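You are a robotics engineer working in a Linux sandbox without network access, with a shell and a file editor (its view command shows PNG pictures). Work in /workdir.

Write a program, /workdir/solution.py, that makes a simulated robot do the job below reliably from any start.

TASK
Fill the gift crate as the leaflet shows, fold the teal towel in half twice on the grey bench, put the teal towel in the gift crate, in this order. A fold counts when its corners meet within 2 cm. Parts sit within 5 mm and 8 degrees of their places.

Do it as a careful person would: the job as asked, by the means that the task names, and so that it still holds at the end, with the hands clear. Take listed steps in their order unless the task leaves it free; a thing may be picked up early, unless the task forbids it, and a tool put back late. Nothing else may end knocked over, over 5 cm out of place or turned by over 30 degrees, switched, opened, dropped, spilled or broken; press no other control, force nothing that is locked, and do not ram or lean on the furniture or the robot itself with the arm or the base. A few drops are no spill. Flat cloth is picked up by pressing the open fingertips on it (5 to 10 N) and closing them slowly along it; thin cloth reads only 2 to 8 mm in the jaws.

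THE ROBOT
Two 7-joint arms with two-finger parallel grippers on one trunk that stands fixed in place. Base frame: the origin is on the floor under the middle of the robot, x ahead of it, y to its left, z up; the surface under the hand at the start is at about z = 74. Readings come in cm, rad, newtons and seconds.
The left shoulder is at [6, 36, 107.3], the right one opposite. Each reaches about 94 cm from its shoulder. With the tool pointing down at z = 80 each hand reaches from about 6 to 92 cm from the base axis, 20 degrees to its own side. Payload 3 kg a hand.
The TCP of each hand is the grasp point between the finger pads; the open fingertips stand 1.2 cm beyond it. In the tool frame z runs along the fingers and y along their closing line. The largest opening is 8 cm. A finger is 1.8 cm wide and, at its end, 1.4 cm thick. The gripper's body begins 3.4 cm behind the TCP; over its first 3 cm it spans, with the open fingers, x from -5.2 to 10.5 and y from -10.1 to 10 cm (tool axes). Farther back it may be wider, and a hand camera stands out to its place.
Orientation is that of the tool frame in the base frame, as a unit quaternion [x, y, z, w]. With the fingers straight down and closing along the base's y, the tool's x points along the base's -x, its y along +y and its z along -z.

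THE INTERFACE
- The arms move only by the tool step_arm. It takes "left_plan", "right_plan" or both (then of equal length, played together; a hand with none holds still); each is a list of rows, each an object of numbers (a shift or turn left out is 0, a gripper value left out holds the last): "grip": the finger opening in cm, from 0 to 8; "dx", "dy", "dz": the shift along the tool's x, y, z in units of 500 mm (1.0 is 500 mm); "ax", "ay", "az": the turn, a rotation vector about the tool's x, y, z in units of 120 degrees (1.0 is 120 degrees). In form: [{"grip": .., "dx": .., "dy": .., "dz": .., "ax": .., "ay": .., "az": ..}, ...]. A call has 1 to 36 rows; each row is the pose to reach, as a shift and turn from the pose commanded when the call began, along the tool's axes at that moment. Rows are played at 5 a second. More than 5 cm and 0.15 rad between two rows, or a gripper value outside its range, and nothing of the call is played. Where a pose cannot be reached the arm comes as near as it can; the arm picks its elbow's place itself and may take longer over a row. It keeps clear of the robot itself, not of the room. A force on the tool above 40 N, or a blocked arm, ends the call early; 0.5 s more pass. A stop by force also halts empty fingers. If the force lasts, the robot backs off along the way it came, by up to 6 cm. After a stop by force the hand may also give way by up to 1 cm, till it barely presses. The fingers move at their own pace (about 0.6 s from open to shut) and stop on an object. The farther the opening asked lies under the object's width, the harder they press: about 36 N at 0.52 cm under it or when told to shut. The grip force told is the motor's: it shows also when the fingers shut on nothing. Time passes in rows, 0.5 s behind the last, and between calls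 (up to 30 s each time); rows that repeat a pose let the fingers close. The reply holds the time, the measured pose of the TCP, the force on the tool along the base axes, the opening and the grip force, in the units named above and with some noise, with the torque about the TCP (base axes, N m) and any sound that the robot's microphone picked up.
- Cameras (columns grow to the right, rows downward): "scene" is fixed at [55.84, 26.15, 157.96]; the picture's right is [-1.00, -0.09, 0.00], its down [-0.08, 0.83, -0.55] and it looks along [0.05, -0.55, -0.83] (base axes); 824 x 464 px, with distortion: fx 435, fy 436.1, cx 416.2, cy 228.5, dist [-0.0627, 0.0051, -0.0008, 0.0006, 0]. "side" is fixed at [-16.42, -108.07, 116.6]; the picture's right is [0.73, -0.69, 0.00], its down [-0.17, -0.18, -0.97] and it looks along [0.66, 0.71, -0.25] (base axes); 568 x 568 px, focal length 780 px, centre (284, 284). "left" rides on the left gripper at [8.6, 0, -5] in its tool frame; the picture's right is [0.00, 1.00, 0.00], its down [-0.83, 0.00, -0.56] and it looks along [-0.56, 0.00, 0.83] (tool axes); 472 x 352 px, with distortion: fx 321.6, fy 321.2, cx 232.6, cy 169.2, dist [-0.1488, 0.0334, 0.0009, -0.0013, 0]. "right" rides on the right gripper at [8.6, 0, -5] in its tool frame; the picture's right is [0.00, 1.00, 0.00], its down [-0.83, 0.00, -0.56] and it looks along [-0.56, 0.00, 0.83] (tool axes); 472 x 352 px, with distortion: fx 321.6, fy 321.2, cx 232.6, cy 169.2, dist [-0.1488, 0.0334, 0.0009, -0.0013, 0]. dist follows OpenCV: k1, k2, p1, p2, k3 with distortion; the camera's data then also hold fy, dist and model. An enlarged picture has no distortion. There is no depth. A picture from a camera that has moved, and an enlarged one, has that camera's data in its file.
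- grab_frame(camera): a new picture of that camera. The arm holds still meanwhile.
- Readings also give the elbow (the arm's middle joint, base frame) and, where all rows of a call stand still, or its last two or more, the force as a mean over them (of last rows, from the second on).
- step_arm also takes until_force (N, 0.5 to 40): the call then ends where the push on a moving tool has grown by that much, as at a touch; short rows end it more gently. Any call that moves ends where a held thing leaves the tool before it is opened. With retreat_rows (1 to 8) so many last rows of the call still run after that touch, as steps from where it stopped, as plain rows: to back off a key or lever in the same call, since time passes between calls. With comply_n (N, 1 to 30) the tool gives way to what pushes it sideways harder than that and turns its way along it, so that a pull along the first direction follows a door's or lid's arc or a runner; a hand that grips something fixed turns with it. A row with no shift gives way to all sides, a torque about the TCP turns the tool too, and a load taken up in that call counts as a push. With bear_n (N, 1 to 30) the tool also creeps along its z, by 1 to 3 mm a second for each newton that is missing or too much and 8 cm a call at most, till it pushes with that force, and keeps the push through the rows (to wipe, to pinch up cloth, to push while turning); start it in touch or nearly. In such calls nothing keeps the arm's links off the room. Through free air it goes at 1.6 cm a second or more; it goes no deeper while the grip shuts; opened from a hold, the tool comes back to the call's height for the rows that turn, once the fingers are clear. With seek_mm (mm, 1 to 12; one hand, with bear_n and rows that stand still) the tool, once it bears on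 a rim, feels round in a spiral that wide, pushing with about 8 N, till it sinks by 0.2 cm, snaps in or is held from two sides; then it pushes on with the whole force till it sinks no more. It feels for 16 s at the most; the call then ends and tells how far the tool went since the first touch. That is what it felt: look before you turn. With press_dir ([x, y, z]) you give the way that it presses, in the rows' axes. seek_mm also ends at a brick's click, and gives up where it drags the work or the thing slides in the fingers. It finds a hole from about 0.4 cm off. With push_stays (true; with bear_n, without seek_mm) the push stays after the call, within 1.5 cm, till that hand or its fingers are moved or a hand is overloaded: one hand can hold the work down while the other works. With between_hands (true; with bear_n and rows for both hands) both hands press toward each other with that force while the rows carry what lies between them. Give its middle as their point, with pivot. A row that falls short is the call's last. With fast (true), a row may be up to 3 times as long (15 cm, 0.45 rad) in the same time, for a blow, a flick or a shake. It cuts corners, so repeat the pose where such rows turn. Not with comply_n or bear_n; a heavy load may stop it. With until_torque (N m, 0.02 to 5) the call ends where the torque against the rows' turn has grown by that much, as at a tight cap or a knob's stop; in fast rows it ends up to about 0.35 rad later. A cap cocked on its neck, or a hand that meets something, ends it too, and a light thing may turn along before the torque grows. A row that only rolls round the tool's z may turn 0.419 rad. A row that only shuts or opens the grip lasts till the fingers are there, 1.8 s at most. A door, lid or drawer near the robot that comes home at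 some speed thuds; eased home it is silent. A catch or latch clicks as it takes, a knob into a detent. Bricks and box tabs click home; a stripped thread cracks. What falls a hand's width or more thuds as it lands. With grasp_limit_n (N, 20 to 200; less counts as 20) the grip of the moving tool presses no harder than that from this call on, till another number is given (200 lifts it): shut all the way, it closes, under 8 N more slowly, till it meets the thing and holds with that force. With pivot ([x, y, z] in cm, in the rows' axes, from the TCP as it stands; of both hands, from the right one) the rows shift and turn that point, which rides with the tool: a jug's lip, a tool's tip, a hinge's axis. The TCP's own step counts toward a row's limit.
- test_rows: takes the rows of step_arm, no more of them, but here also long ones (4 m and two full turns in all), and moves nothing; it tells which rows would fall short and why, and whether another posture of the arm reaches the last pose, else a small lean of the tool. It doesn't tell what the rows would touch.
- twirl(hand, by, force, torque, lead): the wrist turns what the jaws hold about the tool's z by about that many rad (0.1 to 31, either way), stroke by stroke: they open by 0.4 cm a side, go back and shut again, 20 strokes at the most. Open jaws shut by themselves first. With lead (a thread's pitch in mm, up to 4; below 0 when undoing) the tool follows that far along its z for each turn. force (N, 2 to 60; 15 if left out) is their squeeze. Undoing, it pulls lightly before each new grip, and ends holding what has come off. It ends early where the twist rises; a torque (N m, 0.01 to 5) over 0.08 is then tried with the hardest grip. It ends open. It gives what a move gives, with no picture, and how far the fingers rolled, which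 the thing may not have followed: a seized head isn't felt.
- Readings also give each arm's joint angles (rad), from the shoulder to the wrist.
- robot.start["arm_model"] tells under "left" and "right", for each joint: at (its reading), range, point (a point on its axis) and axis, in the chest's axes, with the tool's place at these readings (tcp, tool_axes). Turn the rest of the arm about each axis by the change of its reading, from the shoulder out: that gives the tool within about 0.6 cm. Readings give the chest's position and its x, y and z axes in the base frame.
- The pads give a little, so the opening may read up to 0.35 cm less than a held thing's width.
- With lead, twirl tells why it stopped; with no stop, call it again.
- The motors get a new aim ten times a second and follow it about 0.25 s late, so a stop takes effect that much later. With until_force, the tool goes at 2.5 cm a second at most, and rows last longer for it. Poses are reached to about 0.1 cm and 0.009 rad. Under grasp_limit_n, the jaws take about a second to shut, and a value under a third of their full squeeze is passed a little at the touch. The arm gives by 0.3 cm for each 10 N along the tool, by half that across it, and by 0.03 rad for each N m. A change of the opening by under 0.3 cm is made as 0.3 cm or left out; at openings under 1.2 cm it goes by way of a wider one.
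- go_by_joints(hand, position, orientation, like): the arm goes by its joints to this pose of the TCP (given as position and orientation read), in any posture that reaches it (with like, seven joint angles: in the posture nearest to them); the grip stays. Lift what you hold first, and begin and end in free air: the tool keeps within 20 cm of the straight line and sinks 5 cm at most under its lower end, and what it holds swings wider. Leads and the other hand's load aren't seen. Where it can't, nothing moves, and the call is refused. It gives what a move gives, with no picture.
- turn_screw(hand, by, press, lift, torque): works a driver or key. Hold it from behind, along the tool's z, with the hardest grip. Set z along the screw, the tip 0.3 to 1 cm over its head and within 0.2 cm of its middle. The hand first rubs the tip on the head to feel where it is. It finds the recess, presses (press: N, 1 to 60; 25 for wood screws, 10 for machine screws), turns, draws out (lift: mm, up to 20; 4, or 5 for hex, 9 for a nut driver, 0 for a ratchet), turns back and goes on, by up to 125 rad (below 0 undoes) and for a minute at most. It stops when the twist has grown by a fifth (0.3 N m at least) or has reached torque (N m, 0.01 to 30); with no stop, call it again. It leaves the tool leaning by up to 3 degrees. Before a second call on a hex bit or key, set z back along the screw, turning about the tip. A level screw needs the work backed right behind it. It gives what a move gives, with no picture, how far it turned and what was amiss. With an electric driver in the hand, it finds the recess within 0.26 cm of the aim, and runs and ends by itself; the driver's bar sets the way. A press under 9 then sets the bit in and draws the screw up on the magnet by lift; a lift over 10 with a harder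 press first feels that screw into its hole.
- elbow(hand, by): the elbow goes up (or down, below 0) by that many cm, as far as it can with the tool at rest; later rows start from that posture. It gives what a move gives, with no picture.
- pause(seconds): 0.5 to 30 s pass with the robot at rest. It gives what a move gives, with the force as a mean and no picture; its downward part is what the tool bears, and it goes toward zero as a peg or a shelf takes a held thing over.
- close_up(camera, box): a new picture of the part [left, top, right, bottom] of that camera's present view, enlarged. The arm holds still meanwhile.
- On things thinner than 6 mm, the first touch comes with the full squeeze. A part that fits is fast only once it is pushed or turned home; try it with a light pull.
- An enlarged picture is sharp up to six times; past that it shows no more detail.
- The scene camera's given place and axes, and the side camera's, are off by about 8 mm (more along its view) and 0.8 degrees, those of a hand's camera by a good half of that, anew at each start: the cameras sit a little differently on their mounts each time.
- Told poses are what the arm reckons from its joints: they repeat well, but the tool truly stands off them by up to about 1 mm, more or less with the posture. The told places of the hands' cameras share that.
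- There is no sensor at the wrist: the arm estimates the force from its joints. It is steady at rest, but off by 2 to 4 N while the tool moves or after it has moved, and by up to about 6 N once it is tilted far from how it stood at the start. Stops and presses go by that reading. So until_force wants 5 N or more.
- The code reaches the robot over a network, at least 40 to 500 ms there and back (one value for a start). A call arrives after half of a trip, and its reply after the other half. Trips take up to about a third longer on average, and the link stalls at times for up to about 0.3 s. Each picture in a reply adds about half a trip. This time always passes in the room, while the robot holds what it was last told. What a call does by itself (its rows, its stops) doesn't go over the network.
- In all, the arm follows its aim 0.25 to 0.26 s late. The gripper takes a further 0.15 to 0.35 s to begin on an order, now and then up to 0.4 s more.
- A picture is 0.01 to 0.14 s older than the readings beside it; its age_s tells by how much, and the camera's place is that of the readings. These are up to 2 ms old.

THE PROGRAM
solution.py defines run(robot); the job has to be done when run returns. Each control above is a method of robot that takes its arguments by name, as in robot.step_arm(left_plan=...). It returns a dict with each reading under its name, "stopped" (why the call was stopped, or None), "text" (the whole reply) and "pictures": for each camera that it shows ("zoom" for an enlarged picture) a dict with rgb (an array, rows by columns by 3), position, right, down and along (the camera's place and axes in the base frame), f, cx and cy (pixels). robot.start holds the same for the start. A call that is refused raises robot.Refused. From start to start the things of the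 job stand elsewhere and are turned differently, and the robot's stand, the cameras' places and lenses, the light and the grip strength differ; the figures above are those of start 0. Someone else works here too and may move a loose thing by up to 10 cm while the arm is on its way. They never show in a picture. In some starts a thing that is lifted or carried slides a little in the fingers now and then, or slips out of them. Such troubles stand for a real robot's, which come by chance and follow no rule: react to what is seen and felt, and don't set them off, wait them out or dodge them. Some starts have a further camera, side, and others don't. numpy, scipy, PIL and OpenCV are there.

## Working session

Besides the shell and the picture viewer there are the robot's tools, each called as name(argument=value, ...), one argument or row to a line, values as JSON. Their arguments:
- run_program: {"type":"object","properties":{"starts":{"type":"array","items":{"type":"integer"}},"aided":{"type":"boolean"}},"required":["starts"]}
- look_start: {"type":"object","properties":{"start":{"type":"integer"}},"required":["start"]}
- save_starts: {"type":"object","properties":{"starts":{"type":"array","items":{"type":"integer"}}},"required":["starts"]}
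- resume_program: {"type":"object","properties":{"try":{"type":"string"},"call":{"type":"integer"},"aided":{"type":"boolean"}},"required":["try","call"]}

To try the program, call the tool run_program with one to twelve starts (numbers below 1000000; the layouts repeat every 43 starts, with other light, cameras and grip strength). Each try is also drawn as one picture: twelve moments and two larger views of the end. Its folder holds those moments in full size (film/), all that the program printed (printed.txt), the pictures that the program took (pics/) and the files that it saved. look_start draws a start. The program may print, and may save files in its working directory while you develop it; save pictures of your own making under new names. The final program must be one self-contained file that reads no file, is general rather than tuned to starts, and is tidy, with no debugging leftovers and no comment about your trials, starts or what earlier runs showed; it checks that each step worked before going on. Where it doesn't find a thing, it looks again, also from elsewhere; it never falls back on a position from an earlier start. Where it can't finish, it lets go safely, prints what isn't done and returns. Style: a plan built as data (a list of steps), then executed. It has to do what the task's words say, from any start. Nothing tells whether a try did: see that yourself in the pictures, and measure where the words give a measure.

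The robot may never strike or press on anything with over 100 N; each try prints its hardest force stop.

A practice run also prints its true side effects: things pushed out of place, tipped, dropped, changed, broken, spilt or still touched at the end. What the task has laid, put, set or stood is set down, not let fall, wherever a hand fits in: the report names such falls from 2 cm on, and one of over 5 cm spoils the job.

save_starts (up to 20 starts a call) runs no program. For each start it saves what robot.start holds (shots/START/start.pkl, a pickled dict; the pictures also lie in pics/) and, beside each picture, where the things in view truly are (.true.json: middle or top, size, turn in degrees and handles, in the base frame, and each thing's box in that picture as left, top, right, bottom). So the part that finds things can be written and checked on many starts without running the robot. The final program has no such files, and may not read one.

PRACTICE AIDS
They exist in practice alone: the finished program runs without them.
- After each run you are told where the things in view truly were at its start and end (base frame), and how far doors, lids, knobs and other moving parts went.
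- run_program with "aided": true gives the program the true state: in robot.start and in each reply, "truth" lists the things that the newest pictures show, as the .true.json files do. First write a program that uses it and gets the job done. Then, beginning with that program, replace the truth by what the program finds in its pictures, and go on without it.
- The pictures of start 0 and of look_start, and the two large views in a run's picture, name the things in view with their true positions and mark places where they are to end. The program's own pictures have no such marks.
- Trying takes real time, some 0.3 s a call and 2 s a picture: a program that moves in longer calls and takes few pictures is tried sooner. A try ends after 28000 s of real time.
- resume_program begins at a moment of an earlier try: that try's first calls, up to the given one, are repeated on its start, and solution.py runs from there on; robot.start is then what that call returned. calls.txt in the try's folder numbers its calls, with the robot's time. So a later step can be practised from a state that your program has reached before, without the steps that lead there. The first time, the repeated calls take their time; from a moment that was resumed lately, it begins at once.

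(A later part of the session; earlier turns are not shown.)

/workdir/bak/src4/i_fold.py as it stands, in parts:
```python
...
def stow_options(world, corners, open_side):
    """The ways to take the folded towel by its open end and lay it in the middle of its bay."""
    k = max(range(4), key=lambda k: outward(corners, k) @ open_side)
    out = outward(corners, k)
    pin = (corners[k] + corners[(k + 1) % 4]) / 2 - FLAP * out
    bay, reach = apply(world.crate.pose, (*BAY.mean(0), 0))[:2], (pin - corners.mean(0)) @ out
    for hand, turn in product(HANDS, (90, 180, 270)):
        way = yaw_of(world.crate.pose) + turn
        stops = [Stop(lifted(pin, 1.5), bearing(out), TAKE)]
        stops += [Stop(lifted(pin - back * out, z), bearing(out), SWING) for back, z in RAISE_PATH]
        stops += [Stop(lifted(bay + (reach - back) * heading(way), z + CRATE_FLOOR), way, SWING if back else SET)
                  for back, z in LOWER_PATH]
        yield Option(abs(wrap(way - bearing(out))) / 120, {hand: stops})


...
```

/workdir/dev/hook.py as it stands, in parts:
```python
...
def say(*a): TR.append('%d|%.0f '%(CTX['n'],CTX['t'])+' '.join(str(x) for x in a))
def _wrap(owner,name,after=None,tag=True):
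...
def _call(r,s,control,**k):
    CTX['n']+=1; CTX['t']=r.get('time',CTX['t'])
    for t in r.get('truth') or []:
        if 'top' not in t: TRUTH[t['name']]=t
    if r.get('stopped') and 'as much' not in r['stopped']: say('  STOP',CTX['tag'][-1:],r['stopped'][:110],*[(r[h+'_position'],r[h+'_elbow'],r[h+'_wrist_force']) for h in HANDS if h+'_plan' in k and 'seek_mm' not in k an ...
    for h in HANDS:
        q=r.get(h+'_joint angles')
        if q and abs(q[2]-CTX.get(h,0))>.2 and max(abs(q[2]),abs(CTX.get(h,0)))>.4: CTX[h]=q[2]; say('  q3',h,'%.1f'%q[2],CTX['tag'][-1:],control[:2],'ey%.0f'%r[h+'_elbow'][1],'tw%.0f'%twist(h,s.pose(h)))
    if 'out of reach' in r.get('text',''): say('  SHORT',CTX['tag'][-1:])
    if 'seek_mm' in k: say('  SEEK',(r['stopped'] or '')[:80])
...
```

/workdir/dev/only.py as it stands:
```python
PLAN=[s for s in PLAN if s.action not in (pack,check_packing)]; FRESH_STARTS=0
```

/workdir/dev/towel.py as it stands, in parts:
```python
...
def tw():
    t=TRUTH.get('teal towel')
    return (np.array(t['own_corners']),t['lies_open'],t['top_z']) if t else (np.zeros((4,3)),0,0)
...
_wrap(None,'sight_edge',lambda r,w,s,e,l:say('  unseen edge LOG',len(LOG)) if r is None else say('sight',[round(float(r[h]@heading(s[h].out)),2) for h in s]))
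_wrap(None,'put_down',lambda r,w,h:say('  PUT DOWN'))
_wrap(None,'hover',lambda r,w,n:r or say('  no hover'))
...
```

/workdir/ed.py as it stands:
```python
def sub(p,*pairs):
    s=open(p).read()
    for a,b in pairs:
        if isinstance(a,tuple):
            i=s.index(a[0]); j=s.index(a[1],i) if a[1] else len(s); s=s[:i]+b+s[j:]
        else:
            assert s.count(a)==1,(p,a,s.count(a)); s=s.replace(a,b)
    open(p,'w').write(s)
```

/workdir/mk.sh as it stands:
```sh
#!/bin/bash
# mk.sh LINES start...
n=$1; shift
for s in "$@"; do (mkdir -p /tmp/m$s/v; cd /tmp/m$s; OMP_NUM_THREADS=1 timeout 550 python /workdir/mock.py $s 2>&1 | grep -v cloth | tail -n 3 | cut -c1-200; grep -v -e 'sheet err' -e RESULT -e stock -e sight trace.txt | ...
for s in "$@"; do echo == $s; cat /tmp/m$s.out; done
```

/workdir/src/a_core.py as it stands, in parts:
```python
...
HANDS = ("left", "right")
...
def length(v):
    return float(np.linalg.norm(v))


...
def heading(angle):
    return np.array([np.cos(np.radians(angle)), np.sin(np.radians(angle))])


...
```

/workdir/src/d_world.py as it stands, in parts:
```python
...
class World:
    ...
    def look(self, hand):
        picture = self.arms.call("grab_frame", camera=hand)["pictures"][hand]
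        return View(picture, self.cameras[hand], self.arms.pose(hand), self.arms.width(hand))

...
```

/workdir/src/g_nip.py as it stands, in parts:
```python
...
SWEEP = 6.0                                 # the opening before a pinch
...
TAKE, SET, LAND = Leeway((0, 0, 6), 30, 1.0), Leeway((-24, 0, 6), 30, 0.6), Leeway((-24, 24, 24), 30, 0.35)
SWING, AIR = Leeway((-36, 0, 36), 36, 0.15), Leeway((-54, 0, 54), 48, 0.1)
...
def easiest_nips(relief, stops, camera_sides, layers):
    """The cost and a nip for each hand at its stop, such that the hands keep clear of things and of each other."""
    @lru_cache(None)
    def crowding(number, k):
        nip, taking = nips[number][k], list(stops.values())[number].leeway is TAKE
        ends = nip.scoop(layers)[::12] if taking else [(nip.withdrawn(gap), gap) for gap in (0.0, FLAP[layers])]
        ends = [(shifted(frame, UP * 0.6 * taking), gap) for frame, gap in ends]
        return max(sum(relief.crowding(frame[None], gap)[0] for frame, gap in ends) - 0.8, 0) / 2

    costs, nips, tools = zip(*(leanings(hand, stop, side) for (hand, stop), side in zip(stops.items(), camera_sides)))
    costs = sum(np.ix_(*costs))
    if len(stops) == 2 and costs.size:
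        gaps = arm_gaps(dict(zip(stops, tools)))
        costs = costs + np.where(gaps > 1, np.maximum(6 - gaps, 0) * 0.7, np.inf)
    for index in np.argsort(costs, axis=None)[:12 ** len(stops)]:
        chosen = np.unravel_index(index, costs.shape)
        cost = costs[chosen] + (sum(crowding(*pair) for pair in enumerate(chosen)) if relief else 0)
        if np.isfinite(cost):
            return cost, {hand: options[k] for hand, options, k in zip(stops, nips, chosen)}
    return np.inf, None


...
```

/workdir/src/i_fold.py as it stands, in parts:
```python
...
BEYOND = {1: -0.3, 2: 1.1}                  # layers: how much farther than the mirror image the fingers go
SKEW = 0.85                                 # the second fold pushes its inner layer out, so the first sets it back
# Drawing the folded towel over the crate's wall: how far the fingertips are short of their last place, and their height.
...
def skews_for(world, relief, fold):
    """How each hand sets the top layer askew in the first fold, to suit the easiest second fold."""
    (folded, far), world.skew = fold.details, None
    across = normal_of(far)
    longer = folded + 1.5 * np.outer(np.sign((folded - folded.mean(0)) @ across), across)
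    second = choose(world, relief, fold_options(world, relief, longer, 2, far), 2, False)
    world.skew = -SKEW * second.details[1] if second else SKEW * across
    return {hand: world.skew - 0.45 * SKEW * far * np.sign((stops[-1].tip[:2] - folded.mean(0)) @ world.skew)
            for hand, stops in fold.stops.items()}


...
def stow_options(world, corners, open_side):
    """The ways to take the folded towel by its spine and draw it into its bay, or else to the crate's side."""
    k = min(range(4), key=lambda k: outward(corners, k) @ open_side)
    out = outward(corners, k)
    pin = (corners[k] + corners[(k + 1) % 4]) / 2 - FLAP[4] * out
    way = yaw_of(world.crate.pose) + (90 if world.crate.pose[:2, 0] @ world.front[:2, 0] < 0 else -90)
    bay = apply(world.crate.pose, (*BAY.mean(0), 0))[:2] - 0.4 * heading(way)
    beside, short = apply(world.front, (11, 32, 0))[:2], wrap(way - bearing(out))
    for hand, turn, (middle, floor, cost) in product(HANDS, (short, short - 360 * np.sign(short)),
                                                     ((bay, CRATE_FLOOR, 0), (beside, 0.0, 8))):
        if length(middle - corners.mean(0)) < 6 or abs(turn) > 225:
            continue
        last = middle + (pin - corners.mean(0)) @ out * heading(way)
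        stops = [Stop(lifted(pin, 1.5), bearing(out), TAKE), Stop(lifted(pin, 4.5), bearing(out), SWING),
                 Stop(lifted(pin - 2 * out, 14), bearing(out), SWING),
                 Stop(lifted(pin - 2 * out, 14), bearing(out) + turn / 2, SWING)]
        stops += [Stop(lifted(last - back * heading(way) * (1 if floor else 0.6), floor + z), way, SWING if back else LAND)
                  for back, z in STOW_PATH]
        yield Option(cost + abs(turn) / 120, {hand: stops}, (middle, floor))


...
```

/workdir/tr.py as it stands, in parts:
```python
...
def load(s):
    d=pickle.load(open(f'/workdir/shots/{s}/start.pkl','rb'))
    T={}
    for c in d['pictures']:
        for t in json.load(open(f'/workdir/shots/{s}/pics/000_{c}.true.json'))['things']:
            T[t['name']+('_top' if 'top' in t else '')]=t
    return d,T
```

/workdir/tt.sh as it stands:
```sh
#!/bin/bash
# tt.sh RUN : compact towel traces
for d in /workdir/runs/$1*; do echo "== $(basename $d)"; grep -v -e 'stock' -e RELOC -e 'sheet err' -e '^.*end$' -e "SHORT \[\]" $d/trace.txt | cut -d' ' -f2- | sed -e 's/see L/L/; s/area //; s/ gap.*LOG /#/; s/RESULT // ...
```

```bash
cd /workdir && python - <<'E'
from ed import sub
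sub('src/i_fold.py',("world.skew = -SKEW * second.details[1] if second else SKEW * across","world.skew = SKEW * (second.details[1] if second else across)"),("SKEW = 0.85","SKEW = 0.9 "))
# log the corners at landing
sub('dev/towel.py',("_wrap(None,'put_down'","""_rel=release
def release(a,nips,opening=SWEEP):
    if TRUTH and 'fold_towel' in CTX['tag']:
        CTX['w'].look(list(nips)[0]); C=tw()[0]
        if len(nips)==2:
            q=lambda C:[np.round([(c-n.tip)@np.append(heading(n.yaw+90*n.side),0),c[2]-74],1) for n in nips.values() for c in sorted(C,key=lambda c:length(c[:2]-n.tip[:2]))[:2]]
            b=q(C); _rel(a,nips,opening); CTX['w'].look('left'); say('land',*b,'->',*q(tw()[0])); return
    _rel(a,nips,opening)
_wrap(None,'fold_towel')
_wrap(None,'put_down'"""))
sub('dev/hook.py',("    for h in HANDS:\n        q=","    if control=='elbow': say('  elbow',k['hand'])\n    for h in HANDS:\n        q="))
E
./build.sh dev/hook.py dev/towel.py dev/only.py && ./mk.sh 14 4 17
```

```text
== 4
Stopped: the folded towel cannot be taken where it lies. Not done: put the towel in the crate; check the towel in the crate
calls 164 pics 33 82s
see L1 area 192 [13.92 22.66] gap 7.8 
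site [18. 37.] 0 front [ 47.09 -15.66] 0.5 [True, True]
see L1 area 192 [13.88 22.79] gap 7.8 
chose -8.8 (-1, -1, 1.0) [('l', -1, 24, 6, 180), ('r', 1, 24, 6, 180)] 
pinch [('left', 0.5, 76.97, 0, 0, -67), ('right', 0.5, 77.06, 0, 6, 61)]
stretch 15.3 25.0
see L1 area 642 [22.03 29.7 ] gap 0.3 
chose -20.1 (-1, 1, 6.0) [('l', 1, 24, 0, 180), ('r', -1, 24, 0, 180)] 
pinch [('left', 0.5, 76.97, 0, 0, -87), ('right', 0.5, 77.06, 0, 6, 53)]
stretch 24.8 24.8
see L1 area 868 [29.67 29.69] gap 0.3 
see L1 area 868 [29.68 29.69] gap 0.3 
chose 3.2 far 1 [('l', -1, 24, 0, 0), ('r', 1, 12, 6, 0)] drag 8
pinch [('left', 0.5, 75.87, 0, 0, -86), ('right', 0.5, 75.87, 0, 0, 45)]
== 17
Stopped: the towel does not come flat. Not done: spread the towel; fold the towel in half; fold it in half again; put the towel in the crate; check the towel in the crate
calls 405 pics 31 160s
  SHORT []
  SHORT []
see L1 area 190 [13.78 22.61] gap 7.7 
site [18. 34.] -0 front [ 56.31 -19.58] 1.5 [True, True]
see L1 area 190 [13.78 22.77] gap 7.8 
chose -4.5 (-1, -1, 1.0) [('l', -1, 24, 6, 181), ('r', 1, 24, 0, 181)] 
pinch [('left', 0.5, 76.97, 0, 0, -65), ('right', 0.5, 77.02, 6, 6, 70)]
stretch 15.4 24.9
see L1 area 643 [22.03 29.7 ] gap 0.3 
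chose -13.1 [6.08 0.12] [('l', -1, 24, 0, 181), ('r', 1, 24, 0, 181)] 
chose 0.0 None [('l', 1, 0, 0, 45)] 
pinch [('left', 0.5, 78.17, 0, 0, -25)]
  slid [6.08 0.12]
see L1 area 821 [29.59 29.64] gap 6.7 
```

```bash
cd /workdir && python - <<'E'
from ed import sub
sub('src/i_fold.py',("way, SWING if back else LAND)","way, SWING if back else SET)"))
sub('src/g_nip.py',("[:12 ** len(stops)]","[:40 * len(stops) ** 2]"))
E
./build.sh dev/hook.py dev/towel.py dev/only.py && ./mk.sh 30 4 42 | grep -v -e 'see L1' -e stretch -e pinch
```

```text
== 4
calls 165 pics 33 85s
site [18. 37.] 0 front [ 47.09 -15.66] 0.5 [True, True]
chose -8.8 (-1, -1, 1.0) [('l', -1, 24, 6, 180), ('r', 1, 24, 6, 180)] 
chose -20.1 (-1, 1, 6.0) [('l', 1, 24, 0, 180), ('r', -1, 24, 0, 180)] 
chose 3.2 far 1 [('l', -1, 24, 0, 0), ('r', 1, 12, 6, 0)] drag 8
  unseen edge LOG 25
see L2 area 399 [13.78 29.67] gap 0.3 
chose 2.4 far -89 [('l', 1, 24, 0, -89)] drag 0
  RELOCATED crate
see L4 area 196 [13.36 15.04] gap 0.3 
chose 1.8 floor 0.6 [('l', 1, -6, 0, -88)] 
see L4 area 188 [13.11 14.62] gap 0.3 
end
== 42
calls 163 pics 33 51s
site [23. 40.] -0 front [ 29.92 -17.96] -2.0 [True, True]
chose -11.9 (-1, 1, 1.0) [('l', 1, 24, 0, 178), ('r', -1, 24, 0, 178)] 
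chose -22.5 (-1, 1, 6.0) [('l', 1, 24, 0, 178), ('r', -1, 24, 0, 178)] 
chose 1.4 far -2 [('l', -1, 24, 0, -2), ('r', 1, 18, 0, -2)] drag 4
  unseen edge LOG 25
see L2 area 401 [13.83 29.69] gap 0.3 
chose 0.3 far 88 [('l', -1, 24, 0, 87)] drag 0
  RELOCATED crate
see L4 area 197 [13.41 15.06] gap 0.3 
chose 0.2 floor 0.6 [('l', -1, 0, 0, -93)] 
see L4 area 187 [13.05 14.59] gap 0.3 
end
```

run_program(
  starts=[0,1,4,5,10,17,29,42],
  aided=true,
)

```text
start 0: the program ran to its end; ended at 366 s after 180 calls; force stops 0; side effects: none; picture: runs/046_start0/film.png
truly, at the start (base frame, cm): gift crate middle [63.9, -24.0, 76.5], turned -94.0 degrees; small shampoo bottle middle [67.9, -47.7, 78.8], turned -90.0 degrees; small body wash bottle middle [73.6, -44.5, 78.8], turned -90.0 degrees; small lotion bottle middle [67.9, -41.3, 78.8], turned -90.0 degrees; hand cream jar middle [51.2, -41.8, 76.6], turned -90.0 degrees; guest soap carton middle [62.2, -44.5, 77.5], turned -90.0 degrees; lip balm middle [56.9, -46.6, 77.7], turned -167.0 degrees; scent roller middle [57.0, -40.3, 78.4], turned -90.0 degrees; nail brush carton middle [58.1, -53.3, 76.6], turned 151.0 degrees; gift card middle [78.9, -44.5, 78.9], turned -90.0 degrees; teal towel middle [64.5, 0.4, 76.1], its own corners [[57.9, -1.8, 77.0], [63.5, 4.5, 74.2], [56.6, 4.3, 74.3], [73.5, -10.3, 74.3]], 25% lying open; grey bench top [83.5, -38.5, 74.0], turned -90.0 degrees; gift crate top [57.4, -23.5, 74.6], turned -94.0 degrees; toiletries holder middle [64.1, -44.5, 75.7], turned -90.0 degrees
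truly, at the end (base frame, cm): gift crate middle [63.9, -24.0, 76.5], turned -94.0 degrees; small shampoo bottle middle [67.9, -47.7, 78.8], turned -90.0 degrees; small body wash bottle middle [73.6, -44.5, 78.8], turned -90.0 degrees; small lotion bottle middle [67.9, -41.3, 78.8], turned -90.0 degrees; hand cream jar middle [51.2, -41.8, 76.6], turned -90.0 degrees; guest soap carton middle [62.2, -44.5, 77.5], turned -90.0 degrees; lip balm middle [56.9, -46.6, 77.7], turned -167.0 degrees; scent roller middle [57.0, -40.3, 78.4], turned -90.0 degrees; nail brush carton middle [58.1, -53.3, 76.6], turned 151.0 degrees; gift card middle [78.9, -44.5, 78.9], turned -90.0 degrees; teal towel middle [57.7, -22.8, 75.9], its own corners [[64.9, -16.5, 75.5], [66.2, -17.3, 74.9], [66.5, -17.9, 76.4], [65.4, -16.4, 76.1]], 27% lying open; grey bench top [83.5, -38.5, 74.0], turned -90.0 degrees; gift crate top [57.4, -23.5, 74.6], turned -94.0 degrees; toiletries holder middle [64.1, -44.5, 75.7], turned -90.0 degrees

start 1: the program ran to its end; ended at 366 s after 174 calls; force stops 0; side effects: none; picture: runs/046_start1/film.png
truly, at the start (base frame, cm): gift crate middle [62.8, -23.6, 76.5], turned -91.0 degrees; small shampoo bottle middle [67.9, -50.3, 78.8], turned -92.0 degrees; small body wash bottle middle [73.7, -47.4, 78.8], turned -92.0 degrees; small lotion bottle middle [68.1, -43.9, 78.8], turned -92.0 degrees; hand cream jar middle [51.4, -43.8, 76.6], turned -92.0 degrees; guest soap carton middle [62.3, -46.9, 77.5], turned -92.0 degrees; lip balm middle [46.3, -38.5, 77.3], turned -130.0 degrees; scent roller middle [57.3, -42.5, 78.4], turned -92.0 degrees; nail brush carton middle [57.0, -49.2, 77.0], turned -92.0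 degrees; gift card middle [79.0, -47.6, 78.9], turned -92.0 degrees; teal towel middle [62.0, 3.0, 76.3], its own corners [[55.3, 0.0, 76.5], [60.5, 7.3, 74.3], [55.0, 5.0, 74.3], [72.1, -6.2, 74.3]], 24% lying open; grey bench top [83.5, -38.5, 74.0], turned -90.0 degrees; gift crate top [56.3, -23.5, 74.6], turned -91.0 degrees; toiletries holder middle [64.2, -47.0, 75.7], turned -92.0 degrees
truly, at the end (base frame, cm): gift crate middle [62.8, -23.6, 76.5], turned -91.0 degrees; small shampoo bottle middle [67.9, -50.3, 78.8], turned -92.0 degrees; small body wash bottle middle [73.7, -47.4, 78.8], turned -92.0 degrees; small lotion bottle middle [68.1, -43.9, 78.8], turned -92.0 degrees; hand cream jar middle [51.4, -43.8, 76.6], turned -92.0 degrees; guest soap carton middle [62.3, -46.9, 77.5], turned -92.0 degrees; lip balm middle [46.3, -38.5, 77.3], turned -130.0 degrees; scent roller middle [57.3, -42.5, 78.4], turned -92.0 degrees; nail brush carton middle [57.0, -49.2, 77.0], turned -92.0 degrees; gift card middle [79.0, -47.6, 78.9], turned -92.0 degrees; teal towel middle [56.5, -23.5, 76.0], its own corners [[62.7, -16.9, 75.5], [64.9, -17.7, 74.9], [64.9, -17.2, 76.6], [63.2, -16.3, 76.1]], 26% lying open; grey bench top [83.5, -38.5, 74.0], turned -90.0 degrees; gift crate top [56.3, -23.5, 74.6], turned -91.0 degrees; toiletries holder middle [64.2, -47.0, 75.7], turned -92.0 degrees

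start 4: the program ran to its end; ended at 351 s after 179 calls; force stops 0; side effects: none; picture: runs/046_start4/film.png
truly, at the start (base frame, cm): gift crate middle [65.6, -15.5, 76.5], turned -89.0 degrees; small shampoo bottle middle [67.9, -37.7, 78.8], turned -90.0 degrees; small body wash bottle middle [73.6, -34.5, 78.8], turned -90.0 degrees; small lotion bottle middle [67.9, -31.3, 78.8], turned -90.0 degrees; hand cream jar middle [51.2, -31.8, 76.6], turned -90.0 degrees; guest soap carton middle [62.2, -34.5, 77.5], turned -90.0 degrees; lip balm middle [61.7, -43.1, 77.3], turned 137.0 degrees; scent roller middle [57.0, -30.3, 78.4], turned -90.0 degrees; nail brush carton middle [57.0, -37.0, 77.0], turned -90.0 degrees; gift card middle [78.9, -34.5, 78.9], turned -90.0 degrees; teal towel middle [62.9, 13.9, 76.4], its own corners [[55.1, 8.0, 74.6], [60.6, 17.4, 74.3], [56.6, 14.3, 74.3], [72.8, 8.2, 74.3]], 21% lying open; grey bench top [83.5, -28.5, 74.0], turned -90.0 degrees; gift crate top [59.1, -15.6, 74.6], turned -89.0 degrees; toiletries holder middle [64.1, -34.5, 75.7], turned -90.0 degrees
truly, at the end (base frame, cm): gift crate middle [65.6, -15.5, 76.5], turned -89.0 degrees; small shampoo bottle middle [67.9, -37.7, 78.8], turned -90.0 degrees; small body wash bottle middle [73.6, -34.5, 78.8], turned -90.0 degrees; small lotion bottle middle [67.9, -31.3, 78.8], turned -90.0 degrees; hand cream jar middle [51.2, -31.8, 76.6], turned -90.0 degrees; guest soap carton middle [62.2, -34.5, 77.5], turned -90.0 degrees; lip balm middle [61.7, -43.1, 77.3], turned 137.0 degrees; scent roller middle [57.0, -30.3, 78.4], turned -90.0 degrees; nail brush carton middle [57.0, -37.0, 77.0], turned -90.0 degrees;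 gift card middle [78.9, -34.5, 78.9], turned -90.0 degrees; teal towel middle [59.3, -15.2, 75.9], its own corners [[52.1, -8.3, 76.1], [51.4, -10.2, 76.6], [52.5, -7.9, 74.9], [52.5, -8.0, 75.6]], 26% lying open; grey bench top [83.5, -28.5, 74.0], turned -90.0 degrees; gift crate top [59.1, -15.6, 74.6], turned -89.0 degrees

start 5: the program ran to its end; ended at 404 s after 210 calls; force stops 0; side effects: none; picture: runs/046_start5/film.png
truly, at the start (base frame, cm): gift crate middle [70.1, -20.6, 76.5], turned -91.0 degrees; small shampoo bottle middle [72.8, -43.4, 78.8], turned -91.0 degrees; small body wash bottle middle [78.5, -40.2, 78.8], turned -91.0 degrees; small lotion bottle middle [72.9, -37.0, 78.8], turned -91.0 degrees; hand cream jar middle [56.2, -37.3, 76.6], turned -91.0 degrees; guest soap carton middle [67.1, -40.1, 77.5], turned -91.0 degrees; lip balm middle [56.1, -44.0, 77.7], turned -91.0 degrees; scent roller middle [62.0, -35.8, 78.4], turned -91.0 degrees; nail brush carton middle [61.9, -42.5, 77.0], turned -91.0 degrees; gift card middle [83.8, -40.3, 78.9], turned -91.0 degrees; teal towel middle [67.3, 7.5, 76.1], its own corners [[61.4, 3.4, 76.0], [64.8, 10.5, 74.2], [59.9, 9.2, 74.5], [79.4, -0.2, 74.4]], 23% lying open; grey bench top [88.5, -33.5, 74.0], turned -90.0 degrees; gift crate top [63.6, -20.5, 74.6], turned -91.0 degrees
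truly, at the end (base frame, cm): gift crate middle [70.1, -20.6, 76.5], turned -91.0 degrees; small shampoo bottle middle [72.8, -43.4, 78.8], turned -91.0 degrees; small body wash bottle middle [78.5, -40.2, 78.8], turned -91.0 degrees; small lotion bottle middle [72.9, -37.0, 78.8], turned -91.0 degrees; hand cream jar middle [56.2, -37.3, 76.6], turned -91.0 degrees; guest soap carton middle [67.1, -40.1, 77.5], turned -91.0 degrees; lip balm middle [56.1, -44.0, 77.7], turned -91.0 degrees; scent roller middle [62.0, -35.8, 78.4], turned -91.0 degrees; nail brush carton middle [61.9, -42.5, 77.0], turned -91.0 degrees; gift card middle [83.8, -40.3, 78.9], turned -91.0 degrees; teal towel middle [64.0, 20.8, 74.8], its own corners [[74.0, 17.4, 75.8], [47.9, 23.7, 75.1], [71.5, 37.1, 74.8], [77.3, 7.9, 74.3]], 66% lying open; gift crate top [63.6, -20.5, 74.6], turned -91.0 degrees
Stopped: the towel's edge cannot be taken. Not done: fold the towel in half; fold it in half again; put the towel in the crate; check the towel in the crate

start 10: the program ran to its end; ended at 179 s after 216 calls; force stops 0; side effects: none; picture: runs/046_start10/film.png
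truly, at the start (base frame, cm): gift crate middle [49.7, -18.5, 76.5], turned -99.0 degrees; small shampoo bottle middle [52.9, -42.7, 78.8], turned -90.0 degrees; small body wash bottle middle [58.6, -39.5, 78.8], turned -90.0 degrees; small lotion bottle middle [52.9, -36.3, 78.8], turned -90.0 degrees; hand cream jar middle [36.2, -36.8, 76.6], turned -90.0 degrees; guest soap carton middle [47.2, -39.5, 77.5], turned -90.0 degrees; lip balm middle [31.6, -48.4, 77.3], turned -62.0 degrees; scent roller middle [42.0, -35.3, 78.4], turned -90.0 degrees; nail brush carton middle [40.3, -48.2, 76.6], turned -8.0 degrees; gift card middle [63.9, -39.5, 78.9], turned -90.0 degrees; teal towel middle [49.9, 8.8, 76.1], its own corners [[44.7, 3.6, 75.8], [47.1, 11.7, 74.2], [42.4, 9.8, 74.3], [62.4, 1.9, 74.4]], 24% lying open; grey bench top [68.5, -33.5, 74.0], turned -90.0 degrees; gift crate top [43.2, -17.5, 74.6], turned -99.0 degrees; toiletries holder middle [49.1, -39.5, 75.7], turned -90.0 degrees
truly, at the end (base frame, cm): gift crate middle [49.7, -18.5, 76.5], turned -99.0 degrees; small shampoo bottle middle [52.9, -42.7, 78.8], turned -90.0 degrees; small body wash bottle middle [58.6, -39.5, 78.8], turned -90.0 degrees; small lotion bottle middle [52.9, -36.3, 78.8], turned -90.0 degrees; hand cream jar middle [36.2, -36.8, 76.6], turned -90.0 degrees; guest soap carton middle [47.2, -39.5, 77.5], turned -90.0 degrees; lip balm middle [31.6, -48.4, 77.3], turned -62.0 degrees; scent roller middle [42.0, -35.3, 78.4], turned -90.0 degrees; nail brush carton middle [40.3, -48.2, 76.6], turned -8.0 degrees; gift card middle [63.9, -39.5, 78.9], turned -90.0 degrees; teal towel middle [45.0, 25.5, 74.6], its own corners [[63.1, 18.7, 74.3], [51.5,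 31.0, 75.1], [45.0, 31.6, 74.3], [35.8, 7.1, 74.4]], 73% lying open; gift crate top [43.2, -17.5, 74.6], turned -99.0 degrees; toiletries holder middle [49.1, -39.5, 75.7], turned -90.0 degrees
Stopped: the towel cannot be taken where it lies. Not done: spread the towel; fold the towel in half; fold it in half again; put the towel in the crate; check the towel in the crate

start 17: the program ran to its end; ended at 825 s after 410 calls; force stops 0; side effects: none; picture: runs/046_start17/film.png
truly, at the start (base frame, cm): gift crate middle [74.8, -19.1, 76.5], turned -87.0 degrees; small shampoo bottle middle [77.9, -42.7, 78.8], turned -90.0 degrees; small body wash bottle middle [83.6, -39.5, 78.8], turned -90.0 degrees; small lotion bottle middle [77.9, -36.3, 78.8], turned -90.0 degrees; hand cream jar middle [61.2, -36.8, 76.6], turned -90.0 degrees; guest soap carton middle [72.2, -39.5, 77.5], turned -90.0 degrees; lip balm middle [65.3, -47.8, 77.3], turned 84.0 degrees; scent roller middle [67.0, -35.3, 78.4], turned -90.0 degrees; nail brush carton middle [60.0, -48.1, 76.6], turned -160.0 degrees; gift card middle [88.9, -39.5, 78.9], turned -90.0 degrees; teal towel middle [75.3, 7.7, 76.2], its own corners [[68.3, 5.7, 76.4], [74.4, 11.9, 74.2], [67.7, 9.9, 74.3], [85.5, -2.9, 74.3]], 24% lying open; gift crate top [68.4, -19.5, 74.6], turned -87.0 degrees; toiletries holder middle [74.1, -39.5, 75.7], turned -90.0 degrees
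truly, at the end (base frame, cm): gift crate middle [74.9, -19.5, 76.5], turned -86.0 degrees; small shampoo bottle middle [77.9, -42.7, 78.8], turned -90.0 degrees; small body wash bottle middle [83.6, -39.5, 78.8], turned -90.0 degrees; small lotion bottle middle [77.9, -36.3, 78.8], turned -90.0 degrees; hand cream jar middle [61.2, -36.8, 76.6], turned -90.0 degrees; guest soap carton middle [72.2, -39.5, 77.5], turned -90.0 degrees; lip balm middle [65.3, -47.8, 77.3], turned 84.0 degrees; scent roller middle [67.0, -35.3, 78.4], turned -90.0 degrees; nail brush carton middle [60.0, -48.1, 76.6], turned -160.0 degrees; gift card middle [88.9, -39.5, 78.9], turned -90.0 degrees; teal towel middle [69.5, -19.2, 75.9], its own corners [[63.2, -11.8, 76.0], [63.1, -12.2, 77.0], [61.5, -12.3, 75.0], [64.0, -11.2, 75.8]], 26% lying open; gift crate top [68.4, -20.0, 74.6], turned -86.0 degrees

start 29: the program ran to its end; ended at 215 s after 177 calls; force stops 0; side effects: none; picture: runs/046_start29/film.png
truly, at the start (base frame, cm): gift crate middle [44.3, 5.5, 76.5], turned -90.0 degrees; small shampoo bottle middle [47.9, -17.7, 78.8], turned -90.0 degrees; small body wash bottle middle [60.7, -21.9, 78.4], turned -25.0 degrees; small lotion bottle middle [47.9, -11.3, 78.8], turned -90.0 degrees; hand cream jar middle [31.2, -11.8, 76.6], turned -90.0 degrees; guest soap carton middle [42.2, -14.5, 77.5], turned -90.0 degrees; lip balm middle [29.0, -23.3, 77.3], turned 68.0 degrees; scent roller middle [37.0, -10.3, 78.4], turned -90.0 degrees; nail brush carton middle [37.0, -17.0, 77.0], turned -90.0 degrees; gift card middle [58.9, -14.5, 78.9], turned -90.0 degrees; teal towel middle [51.7, 40.7, 76.3], its own corners [[44.7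, 37.9, 76.4], [49.4, 45.0, 74.3], [44.3, 42.6, 74.3], [61.0, 31.8, 74.3]], 23% lying open; grey bench top [63.5, -8.5, 74.0], turned -90.0 degrees; gift crate top [37.8, 5.5, 74.6], turned -90.0 degrees; toiletries holder middle [44.0, -14.5, 75.7], turned -90.0 degrees; gift set leaflet middle [79.3, -9.6, 87.3], turned -94.0 degrees
truly, at the end (base frame, cm): gift crate middle [44.3, 5.5, 76.5], turned -90.0 degrees; small shampoo bottle middle [47.9, -17.7, 78.8], turned -90.0 degrees; small body wash bottle middle [60.7, -21.9, 78.4], turned -25.0 degrees; small lotion bottle middle [47.9, -11.3, 78.8], turned -90.0 degrees; hand cream jar middle [31.2, -11.8, 76.6], turned -90.0 degrees; guest soap carton middle [42.2, -14.5, 77.5], turned -90.0 degrees; lip balm middle [29.0, -23.3, 77.3], turned 68.0 degrees; scent roller middle [37.0, -10.3, 78.4], turned -90.0 degrees; nail brush carton middle [37.0, -17.0, 77.0], turned -90.0 degrees; gift card middle [58.9, -14.5, 78.9], turned -90.0 degrees; teal towel middle [38.8, 42.9, 75.2], its own corners [[31.2, 33.9, 77.8], [44.4, 44.2, 74.2], [32.5, 44.8, 74.3], [56.2, 40.8, 74.3]], 48% lying open; grey bench top [63.5, -8.5, 74.0], turned -90.0 degrees; gift crate top [37.8, 5.5, 74.6], turned -90.0 degrees; yellow t-shirt middle [45.8, -80.6, 77.2], its own corners (two of the hem, then the upper outer ends) [[37.9, -81.0, 74.1], [45.1, -80.2, 74.1], [50.8, -90.4, 74.1], [40.4, -72.9, 74.1]], the middle of its top edge [54.2, -82.8, 74.5], 20% lying open
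Stopped: the towel cannot be taken where it lies. Not done: spread the towel; fold the towel in half; fold it in half again; put the towel in the crate; check the towel in the crate

start 42: the program ran to its end; ended at 374 s after 213 calls; force stops 0; side effects: none; picture: runs/046_start42/film.png
truly, at the start (base frame, cm): gift crate middle [48.4, -18.6, 76.5], turned -94.0 degrees; small shampoo bottle middle [52.9, -42.7, 78.8], turned -90.0 degrees; small body wash bottle middle [58.6, -39.5, 78.8], turned -90.0 degrees; small lotion bottle middle [52.9, -36.3, 78.8], turned -90.0 degrees; hand cream jar middle [36.2, -36.8, 76.6], turned -90.0 degrees; guest soap carton middle [47.2, -39.5, 77.5], turned -90.0 degrees; lip balm middle [36.2, -43.5, 77.7], turned -90.0 degrees; scent roller middle [42.0, -35.3, 78.4], turned -90.0 degrees; nail brush carton middle [46.4, -48.5, 76.6], turned -90.0 degrees; gift card middle [63.9, -39.5, 78.9], turned -90.0 degrees; teal towel middle [44.4, 12.4, 76.3], its own corners [[37.7, 9.5, 76.5], [42.9, 16.8, 74.3], [37.3, 14.5, 74.3], [54.5, 3.1, 74.3]], 24% lying open; grey bench top [68.5, -33.5, 74.0], turned -90.0 degrees; gift crate top [41.9, -18.1, 74.6], turned -94.0 degrees; toiletries holder middle [49.0, -39.5, 75.7], turned -90.0 degrees; gift set leaflet middle [80.0, -24.0, 87.3], turned -87.0 degrees
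truly, at the end (base frame, cm): gift crate middle [48.4, -18.6, 76.5], turned -94.0 degrees; small shampoo bottle middle [52.9, -42.7, 78.8], turned -90.0 degrees; small body wash bottle middle [58.6, -39.5, 78.8], turned -90.0 degrees; small lotion bottle middle [52.9, -36.3, 78.8], turned -90.0 degrees; hand cream jar middle [36.2, -36.8, 76.6], turned -90.0 degrees; guest soap carton middle [47.2, -39.5, 77.5], turned -90.0 degrees; lip balm middle [36.2, -43.5, 77.7], turned -90.0 degrees; scent roller middle [42.0, -35.3, 78.4], turned -90.0 degrees; nail brush carton middle [46.4, -48.5, 76.6], turned -90.0 degrees; gift card middle [63.9, -39.5, 78.9], turned -90.0 degrees; teal towel middle [42.2, -17.3, 75.9], its own corners [[48.6, -10.7, 75.5], [51.1, -12.0, 74.9], [50.9, -11.3, 76.0], [49.5, -10.9, 75.9]], 27% lying open; grey bench top [68.5, -33.5, 74.0], turned -90.0 degrees; gift crate top [41.9, -18.1, 74.6], turned -94.0 degrees; toiletries holder middle [49.0, -39.5, 75.7], turned -90.0 degrees
```

```bash
cd /workdir && ./tt.sh 046 'fold1\|fold2\|crate\|sight\|land' 80 520; for s in 5 10 29; do ./tt.sh 046_start$s '.' 70 1300; done
```

```text
== 046_start0
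sight -0.03 -0.08;sight -0.28 -0.18;fold1 0.31 1.9 -1.79 1.31 z 74.3 75. 74.3 75.1;sight 0.32;sight -0.68;fold2 max 2.5 h2.3 1.29 -1.84 0.73 -0.57 -0.39 -0.32 z 74.3 74.9 75.4 76. ;sight 0.32;crate max 2.3 h2.1 0.7 -1.36 0.84 -0.87 -0.58 0.35 z 74.9 75.5 76.1 76.4 -6.05 0;

== 046_start1
sight -0.03 -0.18;sight 0.82 0.62;fold1 -0.31 1.4 -1.89 0.71 z 74.3 75. 74.3 75.1;sight 0.22;sight -0.58;fold2 max 2.2 h2.0 0.84 -1.86 1.36 -1.02 0.91 -0.41 z 74.3 74.8 75.4 76.3 ;sight 0.07;crate max 2.5 h2.3 0.76 -2.21 1.37 -1.72 0.5 -0.01 z 74.9 75.5 76.1 76.6 -5.94 0;

== 046_start10

== 046_start17
sight -0.28 -0.28;sight 0.52 1.32;fold1 -1.92 -1.48 -0.02 -2.02 z 74.3 75.1 74.4 75.4;sight 0.37;sight -0.73;fold2 max 2.5 h2.2 1.48 -1.69 0.85 -0.88 0.98 -1.06 z 74.3 75. 75.4 76.3 ;sight 0.07;fold2 max 2.6 h2.4 1.51 -1.89 0.88 -1.08 1.01 -1.26 z 74.3 75. 75.4 76.3 ;sight -0.03;fold2 max 2.4 h2.3 1.4 -1.8 0.86 -0.98 0.78 -1.09 z 74.3 75. 75.4 76.3 ;sight -0.18;crate max 2.8 h2.7 0.92 -2.57 0.38 -1.73 -0.02 -1.6 z 75. 75.8 76. 77. -5.4 0.67;

== 046_start29

== 046_start4
sight -0.13 0.07;sight 0.02 0.12;fold1 -0.59 -0.51 0.72 -1.19 z 74.3 75. 74.4 75.8;sight 0.27;sight -0.48;fold2 max 2.3 h1.6 0.51 -0.59 0.52 -0.79 -0.98 -1.02 z 74.3 75. 75.5 76.1 ;sight 0.22;crate max 3.1 h2.5 -0.1 0. -0.39 0.41 -2.28 1.14 z 74.9 75.6 76.1 76.6 -6.21 0.4;

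== 046_start42
sight -0.23 0.02;sight 0.07 -0.18;fold1 -0.89 1.66 -2.24 0.78 z 74.3 75. 74.3 75.1;sight 0.07;sight -0.48; q3 r 0.5 relocate_crate st ey-33 tw-30; q3 r 0.0 relocate_crate go ey-34 tw-30;fold2 max 2.5 h2.4 0.78 -2.25 0.92 -1.45 0.97 -0.55 z 74.3 74.9 75.4 76.1 ;sight 0.07;crate max 2.9 h2.8 1.12 -2.59 0.98 -1.68 0.68 -0.25 z 74.9 75.5 75.9 76. -6.12 0;

== 046_start5
sight 0.22 0.27;sight 0.22 0.25;sight 0.17 0.22;sight 0.17 0.12;

== 046_start5
 q3 r 0.8 st ey-23 tw-21; q3 r 0.0 go ey-37 tw-20;L1 200 14.35 23.19#14;site 18. 40. -0 front 48.26 -20.34 -0.7 True True;L1 201 14.33 23.26#17;chose -9.3 -1 -1 1.0 l -1 24 0 179 r 1 24 0 179 ;pinch l 1.32 75.5 0 0 -78 r 0.86 75.36 0 0 53; q3 r 0.4 carry st ey-24 tw49;stretch 16.0 24.7; q3 r 0.2 carry st ey-23 tw56; q3 l 0.5 see_towel st ey35 tw-86; q3 l 0.0 see_towel go ey36 tw-86;L1 425 24.41 28.74#18;chose -13.4 -1 1 1.0 l 1 24 0 179 r -1 24 0 179 ;pinch l 0.7 75.52 0 0 -145 r 0.84 75.64 6 6 -27; q3 l 0.4 carry st ey35 tw-145; q3 l 0.2 carry st ey36 tw-86;stretch 20.9 22.0;L1 697 28.33 29.69#19;chose -14.0 -1 1 1.0 l 1 24 0 179 r -1 24 0 179 ;pinch l 0.66 75.78 0 6 -153 r 0.48 75.68 6 12 -37; q3 l 0.4 carry st ey32 tw-154; q3 r 0.5 carry st ey-27 tw-8; q3 l 0.2 carry st ey36 tw-86;stretch 22.4 23.7; q3 r 0.2 carry st ey-21 tw50; q3 r 0.5 st ey-25 tw46; q3 r 0.2 see_towel go ey-25 tw46;L1 845 29.47 29.87#21;L1 848 29.52 29.99#22;chose 7.6 far 16 l -1 24 0 16 r 1 -18 18 16 drag 4; q3 r 0.4 hover st ey-25 tw61;sight 0.22 0.27;pinch l 0.0 75.49 0 0 -68 r 0.54 75.43 0 0 62; q3 r 0.1 see_towel go ey-26 tw61;L1 847 29.26 29.95#25;chose 7.3 far 16 l -1 24 0 16 r 1 -12 18 16 drag 4; q3 r 0.4 hover st ey-25 tw62;sight 0.22 0.25;pinch l 0.0 75.45 0 0 -68 r 0.36 75.5 0 0 62; q3 r 0.1 see_

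== 046_start10
L1 199 13.73 23.85#14;site 23. 40. 0 front 28.25 -16.95 -0.4 True True;L1 199 13.62 23.92#17;chose -12.5 -1 1 6.0 l 1 18 -12 179 r -1 24 6 179 ;pinch l 0.72 75.97 0 0 -24 r 0.75 75.43 0 0 92; q3 r 0.4 carry st ey-29 tw80;stretch 19.2 25.7; q3 r -0.1 carry st ey-16 tw39; STOP stopped in row 2 l hand: the arm was blocked forearm on somethin; q3 l 1.1 see_towel st ey44 tw-90; SHORT see_towel; SHORT see_towel; still wound l; SHORT see_towel; SHORT see_towel; still wound l; SHORT see_towel; SHORT see_towel; still wound l; SHORT see_towel; q3 l 1.3 see_towel st ey43 tw-87; SHORT see_towel; still wound l; SHORT see_towel; SHORT see_towel; still wound l; SHORT see_towel; SHORT see_towel; still wound l; SHORT see_towel; SHORT see_towel; still wound l; SHORT see_towel; q3 l 1.5 see_towel st ey42 tw-83; SHORT see_towel; still wound l; SHORT see_towel; SHORT see_towel; still wound l; SHORT see_towel; SHORT see_towel; still wound l; SHORT see_towel; SHORT see_towel; still wound l; SHORT see_towel; SHORT see_towel; still wound l; SHORT see_towel; SHORT see_towel; still wound l; SHORT see_towel; SHORT see_towel; still wound l; SHORT see_towel; SHORT see_towel; still wound l; q3 r 0.4 see_towel st ey-28 tw0;L1 638 29.84 29.98#25; cannot l hand would fall short: row 1 2 3 4 5 6 7 8 9 10 11 row 1:

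== 046_start29
 q3 r -0.7 st ey-44 tw29; q3 r -0.0 go ey-33 tw29; q3 l 0.4 st ey31 tw-69; q3 l 0.2 go ey31 tw-69;L1 197 14.21 21.69#14;site 23. 37. -0 front 23.06 5.67 -0.2 True True;L1 192 14.28 21.66#17;chose -6.8 -1 -1 1.0 l -1 24 18 179 r 1 24 6 179 ; q3 r 0.4 hover st ey-12 tw6; SHORT pinch;pinch l 0.45 76.8 0 0 -126 r 0.47 77.94 0 18 8; STOP carry stopped in row 2 r hand: the arm was blocked hand on the o; carry failed 0.42 0.47; STOP put_down stopped in row 4 l hand: the arm was blocked arm near t; q3 l 0.8 put_down st ey46 tw-127; SHORT put_down; PUT DOWN; SHORT see_towel; SHORT see_towel; SHORT see_towel; SHORT see_towel; q3 l 1.1 see_towel st ey44 tw-127; q3 l -0.2 see_towel go ey38 tw-127;L1 192 17.96 18.15#18;chose -5.3 -1 -1 1.0 l -1 24 18 179 r 1 18 6 179 ; q3 l 0.5 hover st ey45 tw-122;pinch l 0.73 76.21 0 0 -120 r 0.82 75.65 0 18 14;stretch 13.8 17.8; q3 r 0.6 carry st ey-17 tw34; q3 l 0.7 carry st ey43 tw-106; q3 r 0.4 carry st ey-11 tw30; q3 l 1.0 carry st ey62 tw-114; elbow l; q3 l 0.8 carry el ey58 tw-114; SHORT carry; elbow l; SHORT carry; q3 l 0.0 st ey53 tw-121; q3 r 0.7 see_towel st ey-14 tw20; q3 r 0.1 see_towel go ey-13 tw20; q3 r -0.7 see_towel st ey-45 tw29; q3 r 0.0 see_towel go ey-33 tw29; SHORT see_towel; SHORT see_towel; still wound l; SHORT see_towel; SHORT see_
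```

```bash
cd /workdir && python - <<'E'
import pickle,numpy as np
np.set_printoptions(suppress=True,precision=2,linewidth=170)
st=pickle.load(open('shots/42/start.pkl','rb')); m=st['arm_model']['left']
for k in('at','range'): print(k,np.array(m[k]).round(2).tolist())
E
grep -e STOP -e cannot runs/046_start10/trace.txt runs/046_start29/trace.txt | sed 's/the commanded pose is now.* (\[/([/; s/stopped in row//; s/runs.046_//' | cut -c1-260 | head -8;  ./tt.sh 046_start17 'L[124]\|chose\|pinch\|STOP\|PUT\|fail\|slid\|hung' 62 2200
```

```text
at [0.31, 0.07, 0.08, 2.02, -0.01, 1.05, 0.39]
range [[-2.86, 2.86], [-1.73, 1.73], [-2.86, 2.86], [0.1, 3.04], [-2.86, 2.86], [-0.58, 3.12], [-3.65, 2.08]]
start10/trace.txt:62|112   STOP []  2 (left hand): the arm was blocked (forearm on something outside); ([39.42, 10.0, 76.23], [18.3, -14.51, 128.59], [2.3, -0.5, 0.5])
start10/trace.txt:105|152   cannot left hand would fall short: row 1, 2, 3, 4, 5, 6, 7, 8, 9, 10, 11 (row 1: joint 5, 6 at its end (1 is at the shoulder); short by 1
start10/trace.txt:105|152   cannot left hand would fall short: row 1, 2, 3, 4, 5, 6, 7, 8, 9, 10, 11, 12, 13, 14 (row 1: joint 5, 6 at its end (1 is at the shoulder)
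start10/trace.txt:105|152   cannot left hand would fall short: row 1, 2, 3, 4, 5, 6, 7, 8, 9, 10, 11 (row 1: joint 5, 6 at its end (1 is at the shoulder); short by 1
start10/trace.txt:105|152   cannot left hand would fall short: row 1, 2, 3, 4, 5, 6, 7, 8, 9, 10, 11, 12, 13, 14 (row 1: joint 5, 6 at its end (1 is at the shoulder)
start10/trace.txt:105|152   cannot left hand would fall short: row 1, 2, 3, 4, 5, 6, 7, 8, 9, 10, 11, 12, 13, 14 (row 1: joint 3, 5 at its end (1 is at the shoulder)
start10/trace.txt:105|152   cannot left hand would fall short: row 1, 2, 3, 4, 5, 6, 7, 8, 9, 10, 11, 12, 13, 14, 15, 16 (row 1: joint 3, 5 at its end (1 is at the s
start10/trace.txt:105|152   cannot left hand would fall short: row 1, 2, 3, 6, 7, 8, 9, 10, 11, 12, 13 (row 1: joint 5, 6 at its end (1 is at the shoulder); short by
== 046_start17
L1 221 14.61 24.4 #14;L1 218 14.58 24.34#17;chose -7.4 -1 -1 1.0 l -1 24 6 179 r 1 24 0 179 ;pinch l 0.82 75.41 0 0 -94 r 0.84 75.53 0 6 40;L1 395 24.57 27.13#18;chose -11.6 9.88 -1.98 l -1 24 0 179 r 1 24 0 179 ;chose 0.3 None l -1 0 12 270 ;pinch l 0.72 75.69 0 0 17; slid 9.88 -1.98;L1 425 26.04 27.18#19;chose -13.1 -1 -1 1.0 l -1 24 0 179 r 1 24 0 179 ;pinch l 0.76 75.45 0 0 -88 r 0.8 75.49 0 0 51;L1 425 26.95 28.15#20;chose -14.0 10.11 -1.16 l -1 24 0 179 r 1 24 0 179 ;chose 1.0 None l 1 -6 24 45 ;pinch l 0.44 75.55 0 0 -23; slid 10.11 -1.16;L1 451 27.34 28.88#21;chose -13.8 -5.88 7.18 l 1 24 0 179 r -1 24 0 179 ;chose 0.0 None l -1 0 0 225 ;pinch l 0.86 75.95 0 0 -31; slid -5.88 7.18;L1 451 27.89 28.89#22;chose -17.7 -1 1 1.0 l 1 24 0 179 r -1 24 0 179 ; q3 r 0.4 pinch st ey-24 tw7;pinch l 0.48 75.52 0 -6 -127 r 0.36 75.75 0 0 6;L1 720 26.94 29.73#23;chose -12.4 -1 -1 1.0 l -1 24 0 179 r 1 24 0 179 ;chose 0.5 None l -1 24 0 179 ;pinch l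 0.68 75.54 0 0 -37; hung;L1 357 15.67 38.15#24;chose -9.2 -1 -1 1.0 l -1 24 0 179 r 1 24 0 179 ;pinch l 0.6 75.52 6 0 -152 r 0.28 75.6 0 18 -30;L1 827 29.67 29.96#25;chose -12.7 -1 -1 1.0 l -1 24 0 179 r 1 24 0 179 ;pinch l 0.54 75.41 0 0 -124 r 0.44 75.48 0 0 15;L1 448 29.62 29.72#26;chose -11.9 -0.66 4.68 l 1 24 0 179 r -1 24 0 179 ;chose 0.0 None l -1 0 0 225 ;pinch l 0.58 75.94 0 0 -40; slid -0.66 4.68;L1 448 29.54 29.88#27;chose -15.7 -1 1 1.0 l 1 24 0 179 r -1 24 0 179 ;pinch l 0.46 75.76 0 0 -135 r 0.46 75.43 0 0 -8;L1 851 29.88 29.89#28;L1 850 29.86 29.87#29;chose 2.7 far -8 l -1 12 0 -7 r 1 12 18 -7 drag 4;pinch l 0.42 75.5 0 0 -87 r 0.36 75.52 0 0 44;L2 433 14.71 31.28#34;chose 3.0 far -99 l 1 12 0 -98 drag 0;pinch l 0.8 75.62 0 0 4;L4 214 15.22 15.92#39;chose 2.1 floor 0.6 r -1 -6 0 -85 ; SHORT pinch; SHORT pinch; SHORT pinch;pinch r 3.56 76.07 0 -12 142;L4 214 15.12 15.58#41;chose 2.0 floor 0.6 r -1 -6 0 -85 ; SHORT pinch; SHORT pinch;pinch r 3.48 76.23 0 -12 139;L4 210 14.8 15.61#43;chose 2.0 floor 0.6 r -1 -6 0 -85 ;pinch r 0.9 76.22 0 -12 141;L4 220 15.07 16.16#45;
```

```bash
cd /workdir && cat tv.py | head -30; python tv.py 046_start17 2>&1 | tail -2
```

```text
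"""tv.py RUN [cols] [size] [indices]: top-down maps of the towel views"""
import sys,glob
from ds import *
def topdown(e,cen,size=240,span=60):
    v=e['view']; g=(np.arange(size)-size/2)*span/size
    X=np.stack(np.broadcast_arrays(cen[0]-g[:,None],cen[1]-g[None,:],74.5),-1)
    px=v.project(X); im=cv2.remap(bgr(e),px[...,0].astype(np.float32),px[...,1].astype(np.float32),cv2.INTER_LINEAR)
    im=np.clip(im.astype(float)*150/np.median(bgr(e)),0,255).astype(np.uint8)
    to=lambda p:(int((cen[1]-p[1])*size/span+size/2),int((cen[0]-p[0])*size/span+size/2))
    t=e['T'].get('teal towel')
    for i,c in enumerate(t['own_corners']): cv2.circle(im,to(c),3,(0,0,255) if c[2]<74.6 else (0,255,255),-1)
    for p in e.get('pins',[]): cv2.drawMarker(im,to(p),(255,0,255),cv2.MARKER_CROSS,8,2)
    return im
if __name__=='__main__':
    ims=[];lab=[]
    for run in sys.argv[1].split(','):
        L=log(run); cams=views(L)
        for h in HANDS: cams[h].mount=[e for e in L if e['cam']==h][-1]['mount']
        L2=[(i,e) for i,e in enumerate(L) if 'outline' in e and (len(sys.argv)<5 and ('pins' in e or e['layers']>1) or str(i) in sys.argv[4:])]
        for i,e in L2:
            e['view']=View(e['pic'],cams[e['cam']],e['tool'],e['w'])
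            ims.append(topdown(e,(e['outline'].max(0)+e['outline'].min(0))/2,int(sys.argv[3]),44)); lab.append('%s:%d'%(run.split('start')[1],i))
    mont(ims,int(sys.argv[2]),'/workdir/v/a.png',1,lab)
                                                                         ~~~~~~~~^^^
IndexError: list index out of range
```

```bash
cd /workdir && python tv.py 046_start17,046_start5 6 200 17 18 19 20 22 23 24 25 26 28 21 2>&1 | tail -2
```

```text
(no output)
```

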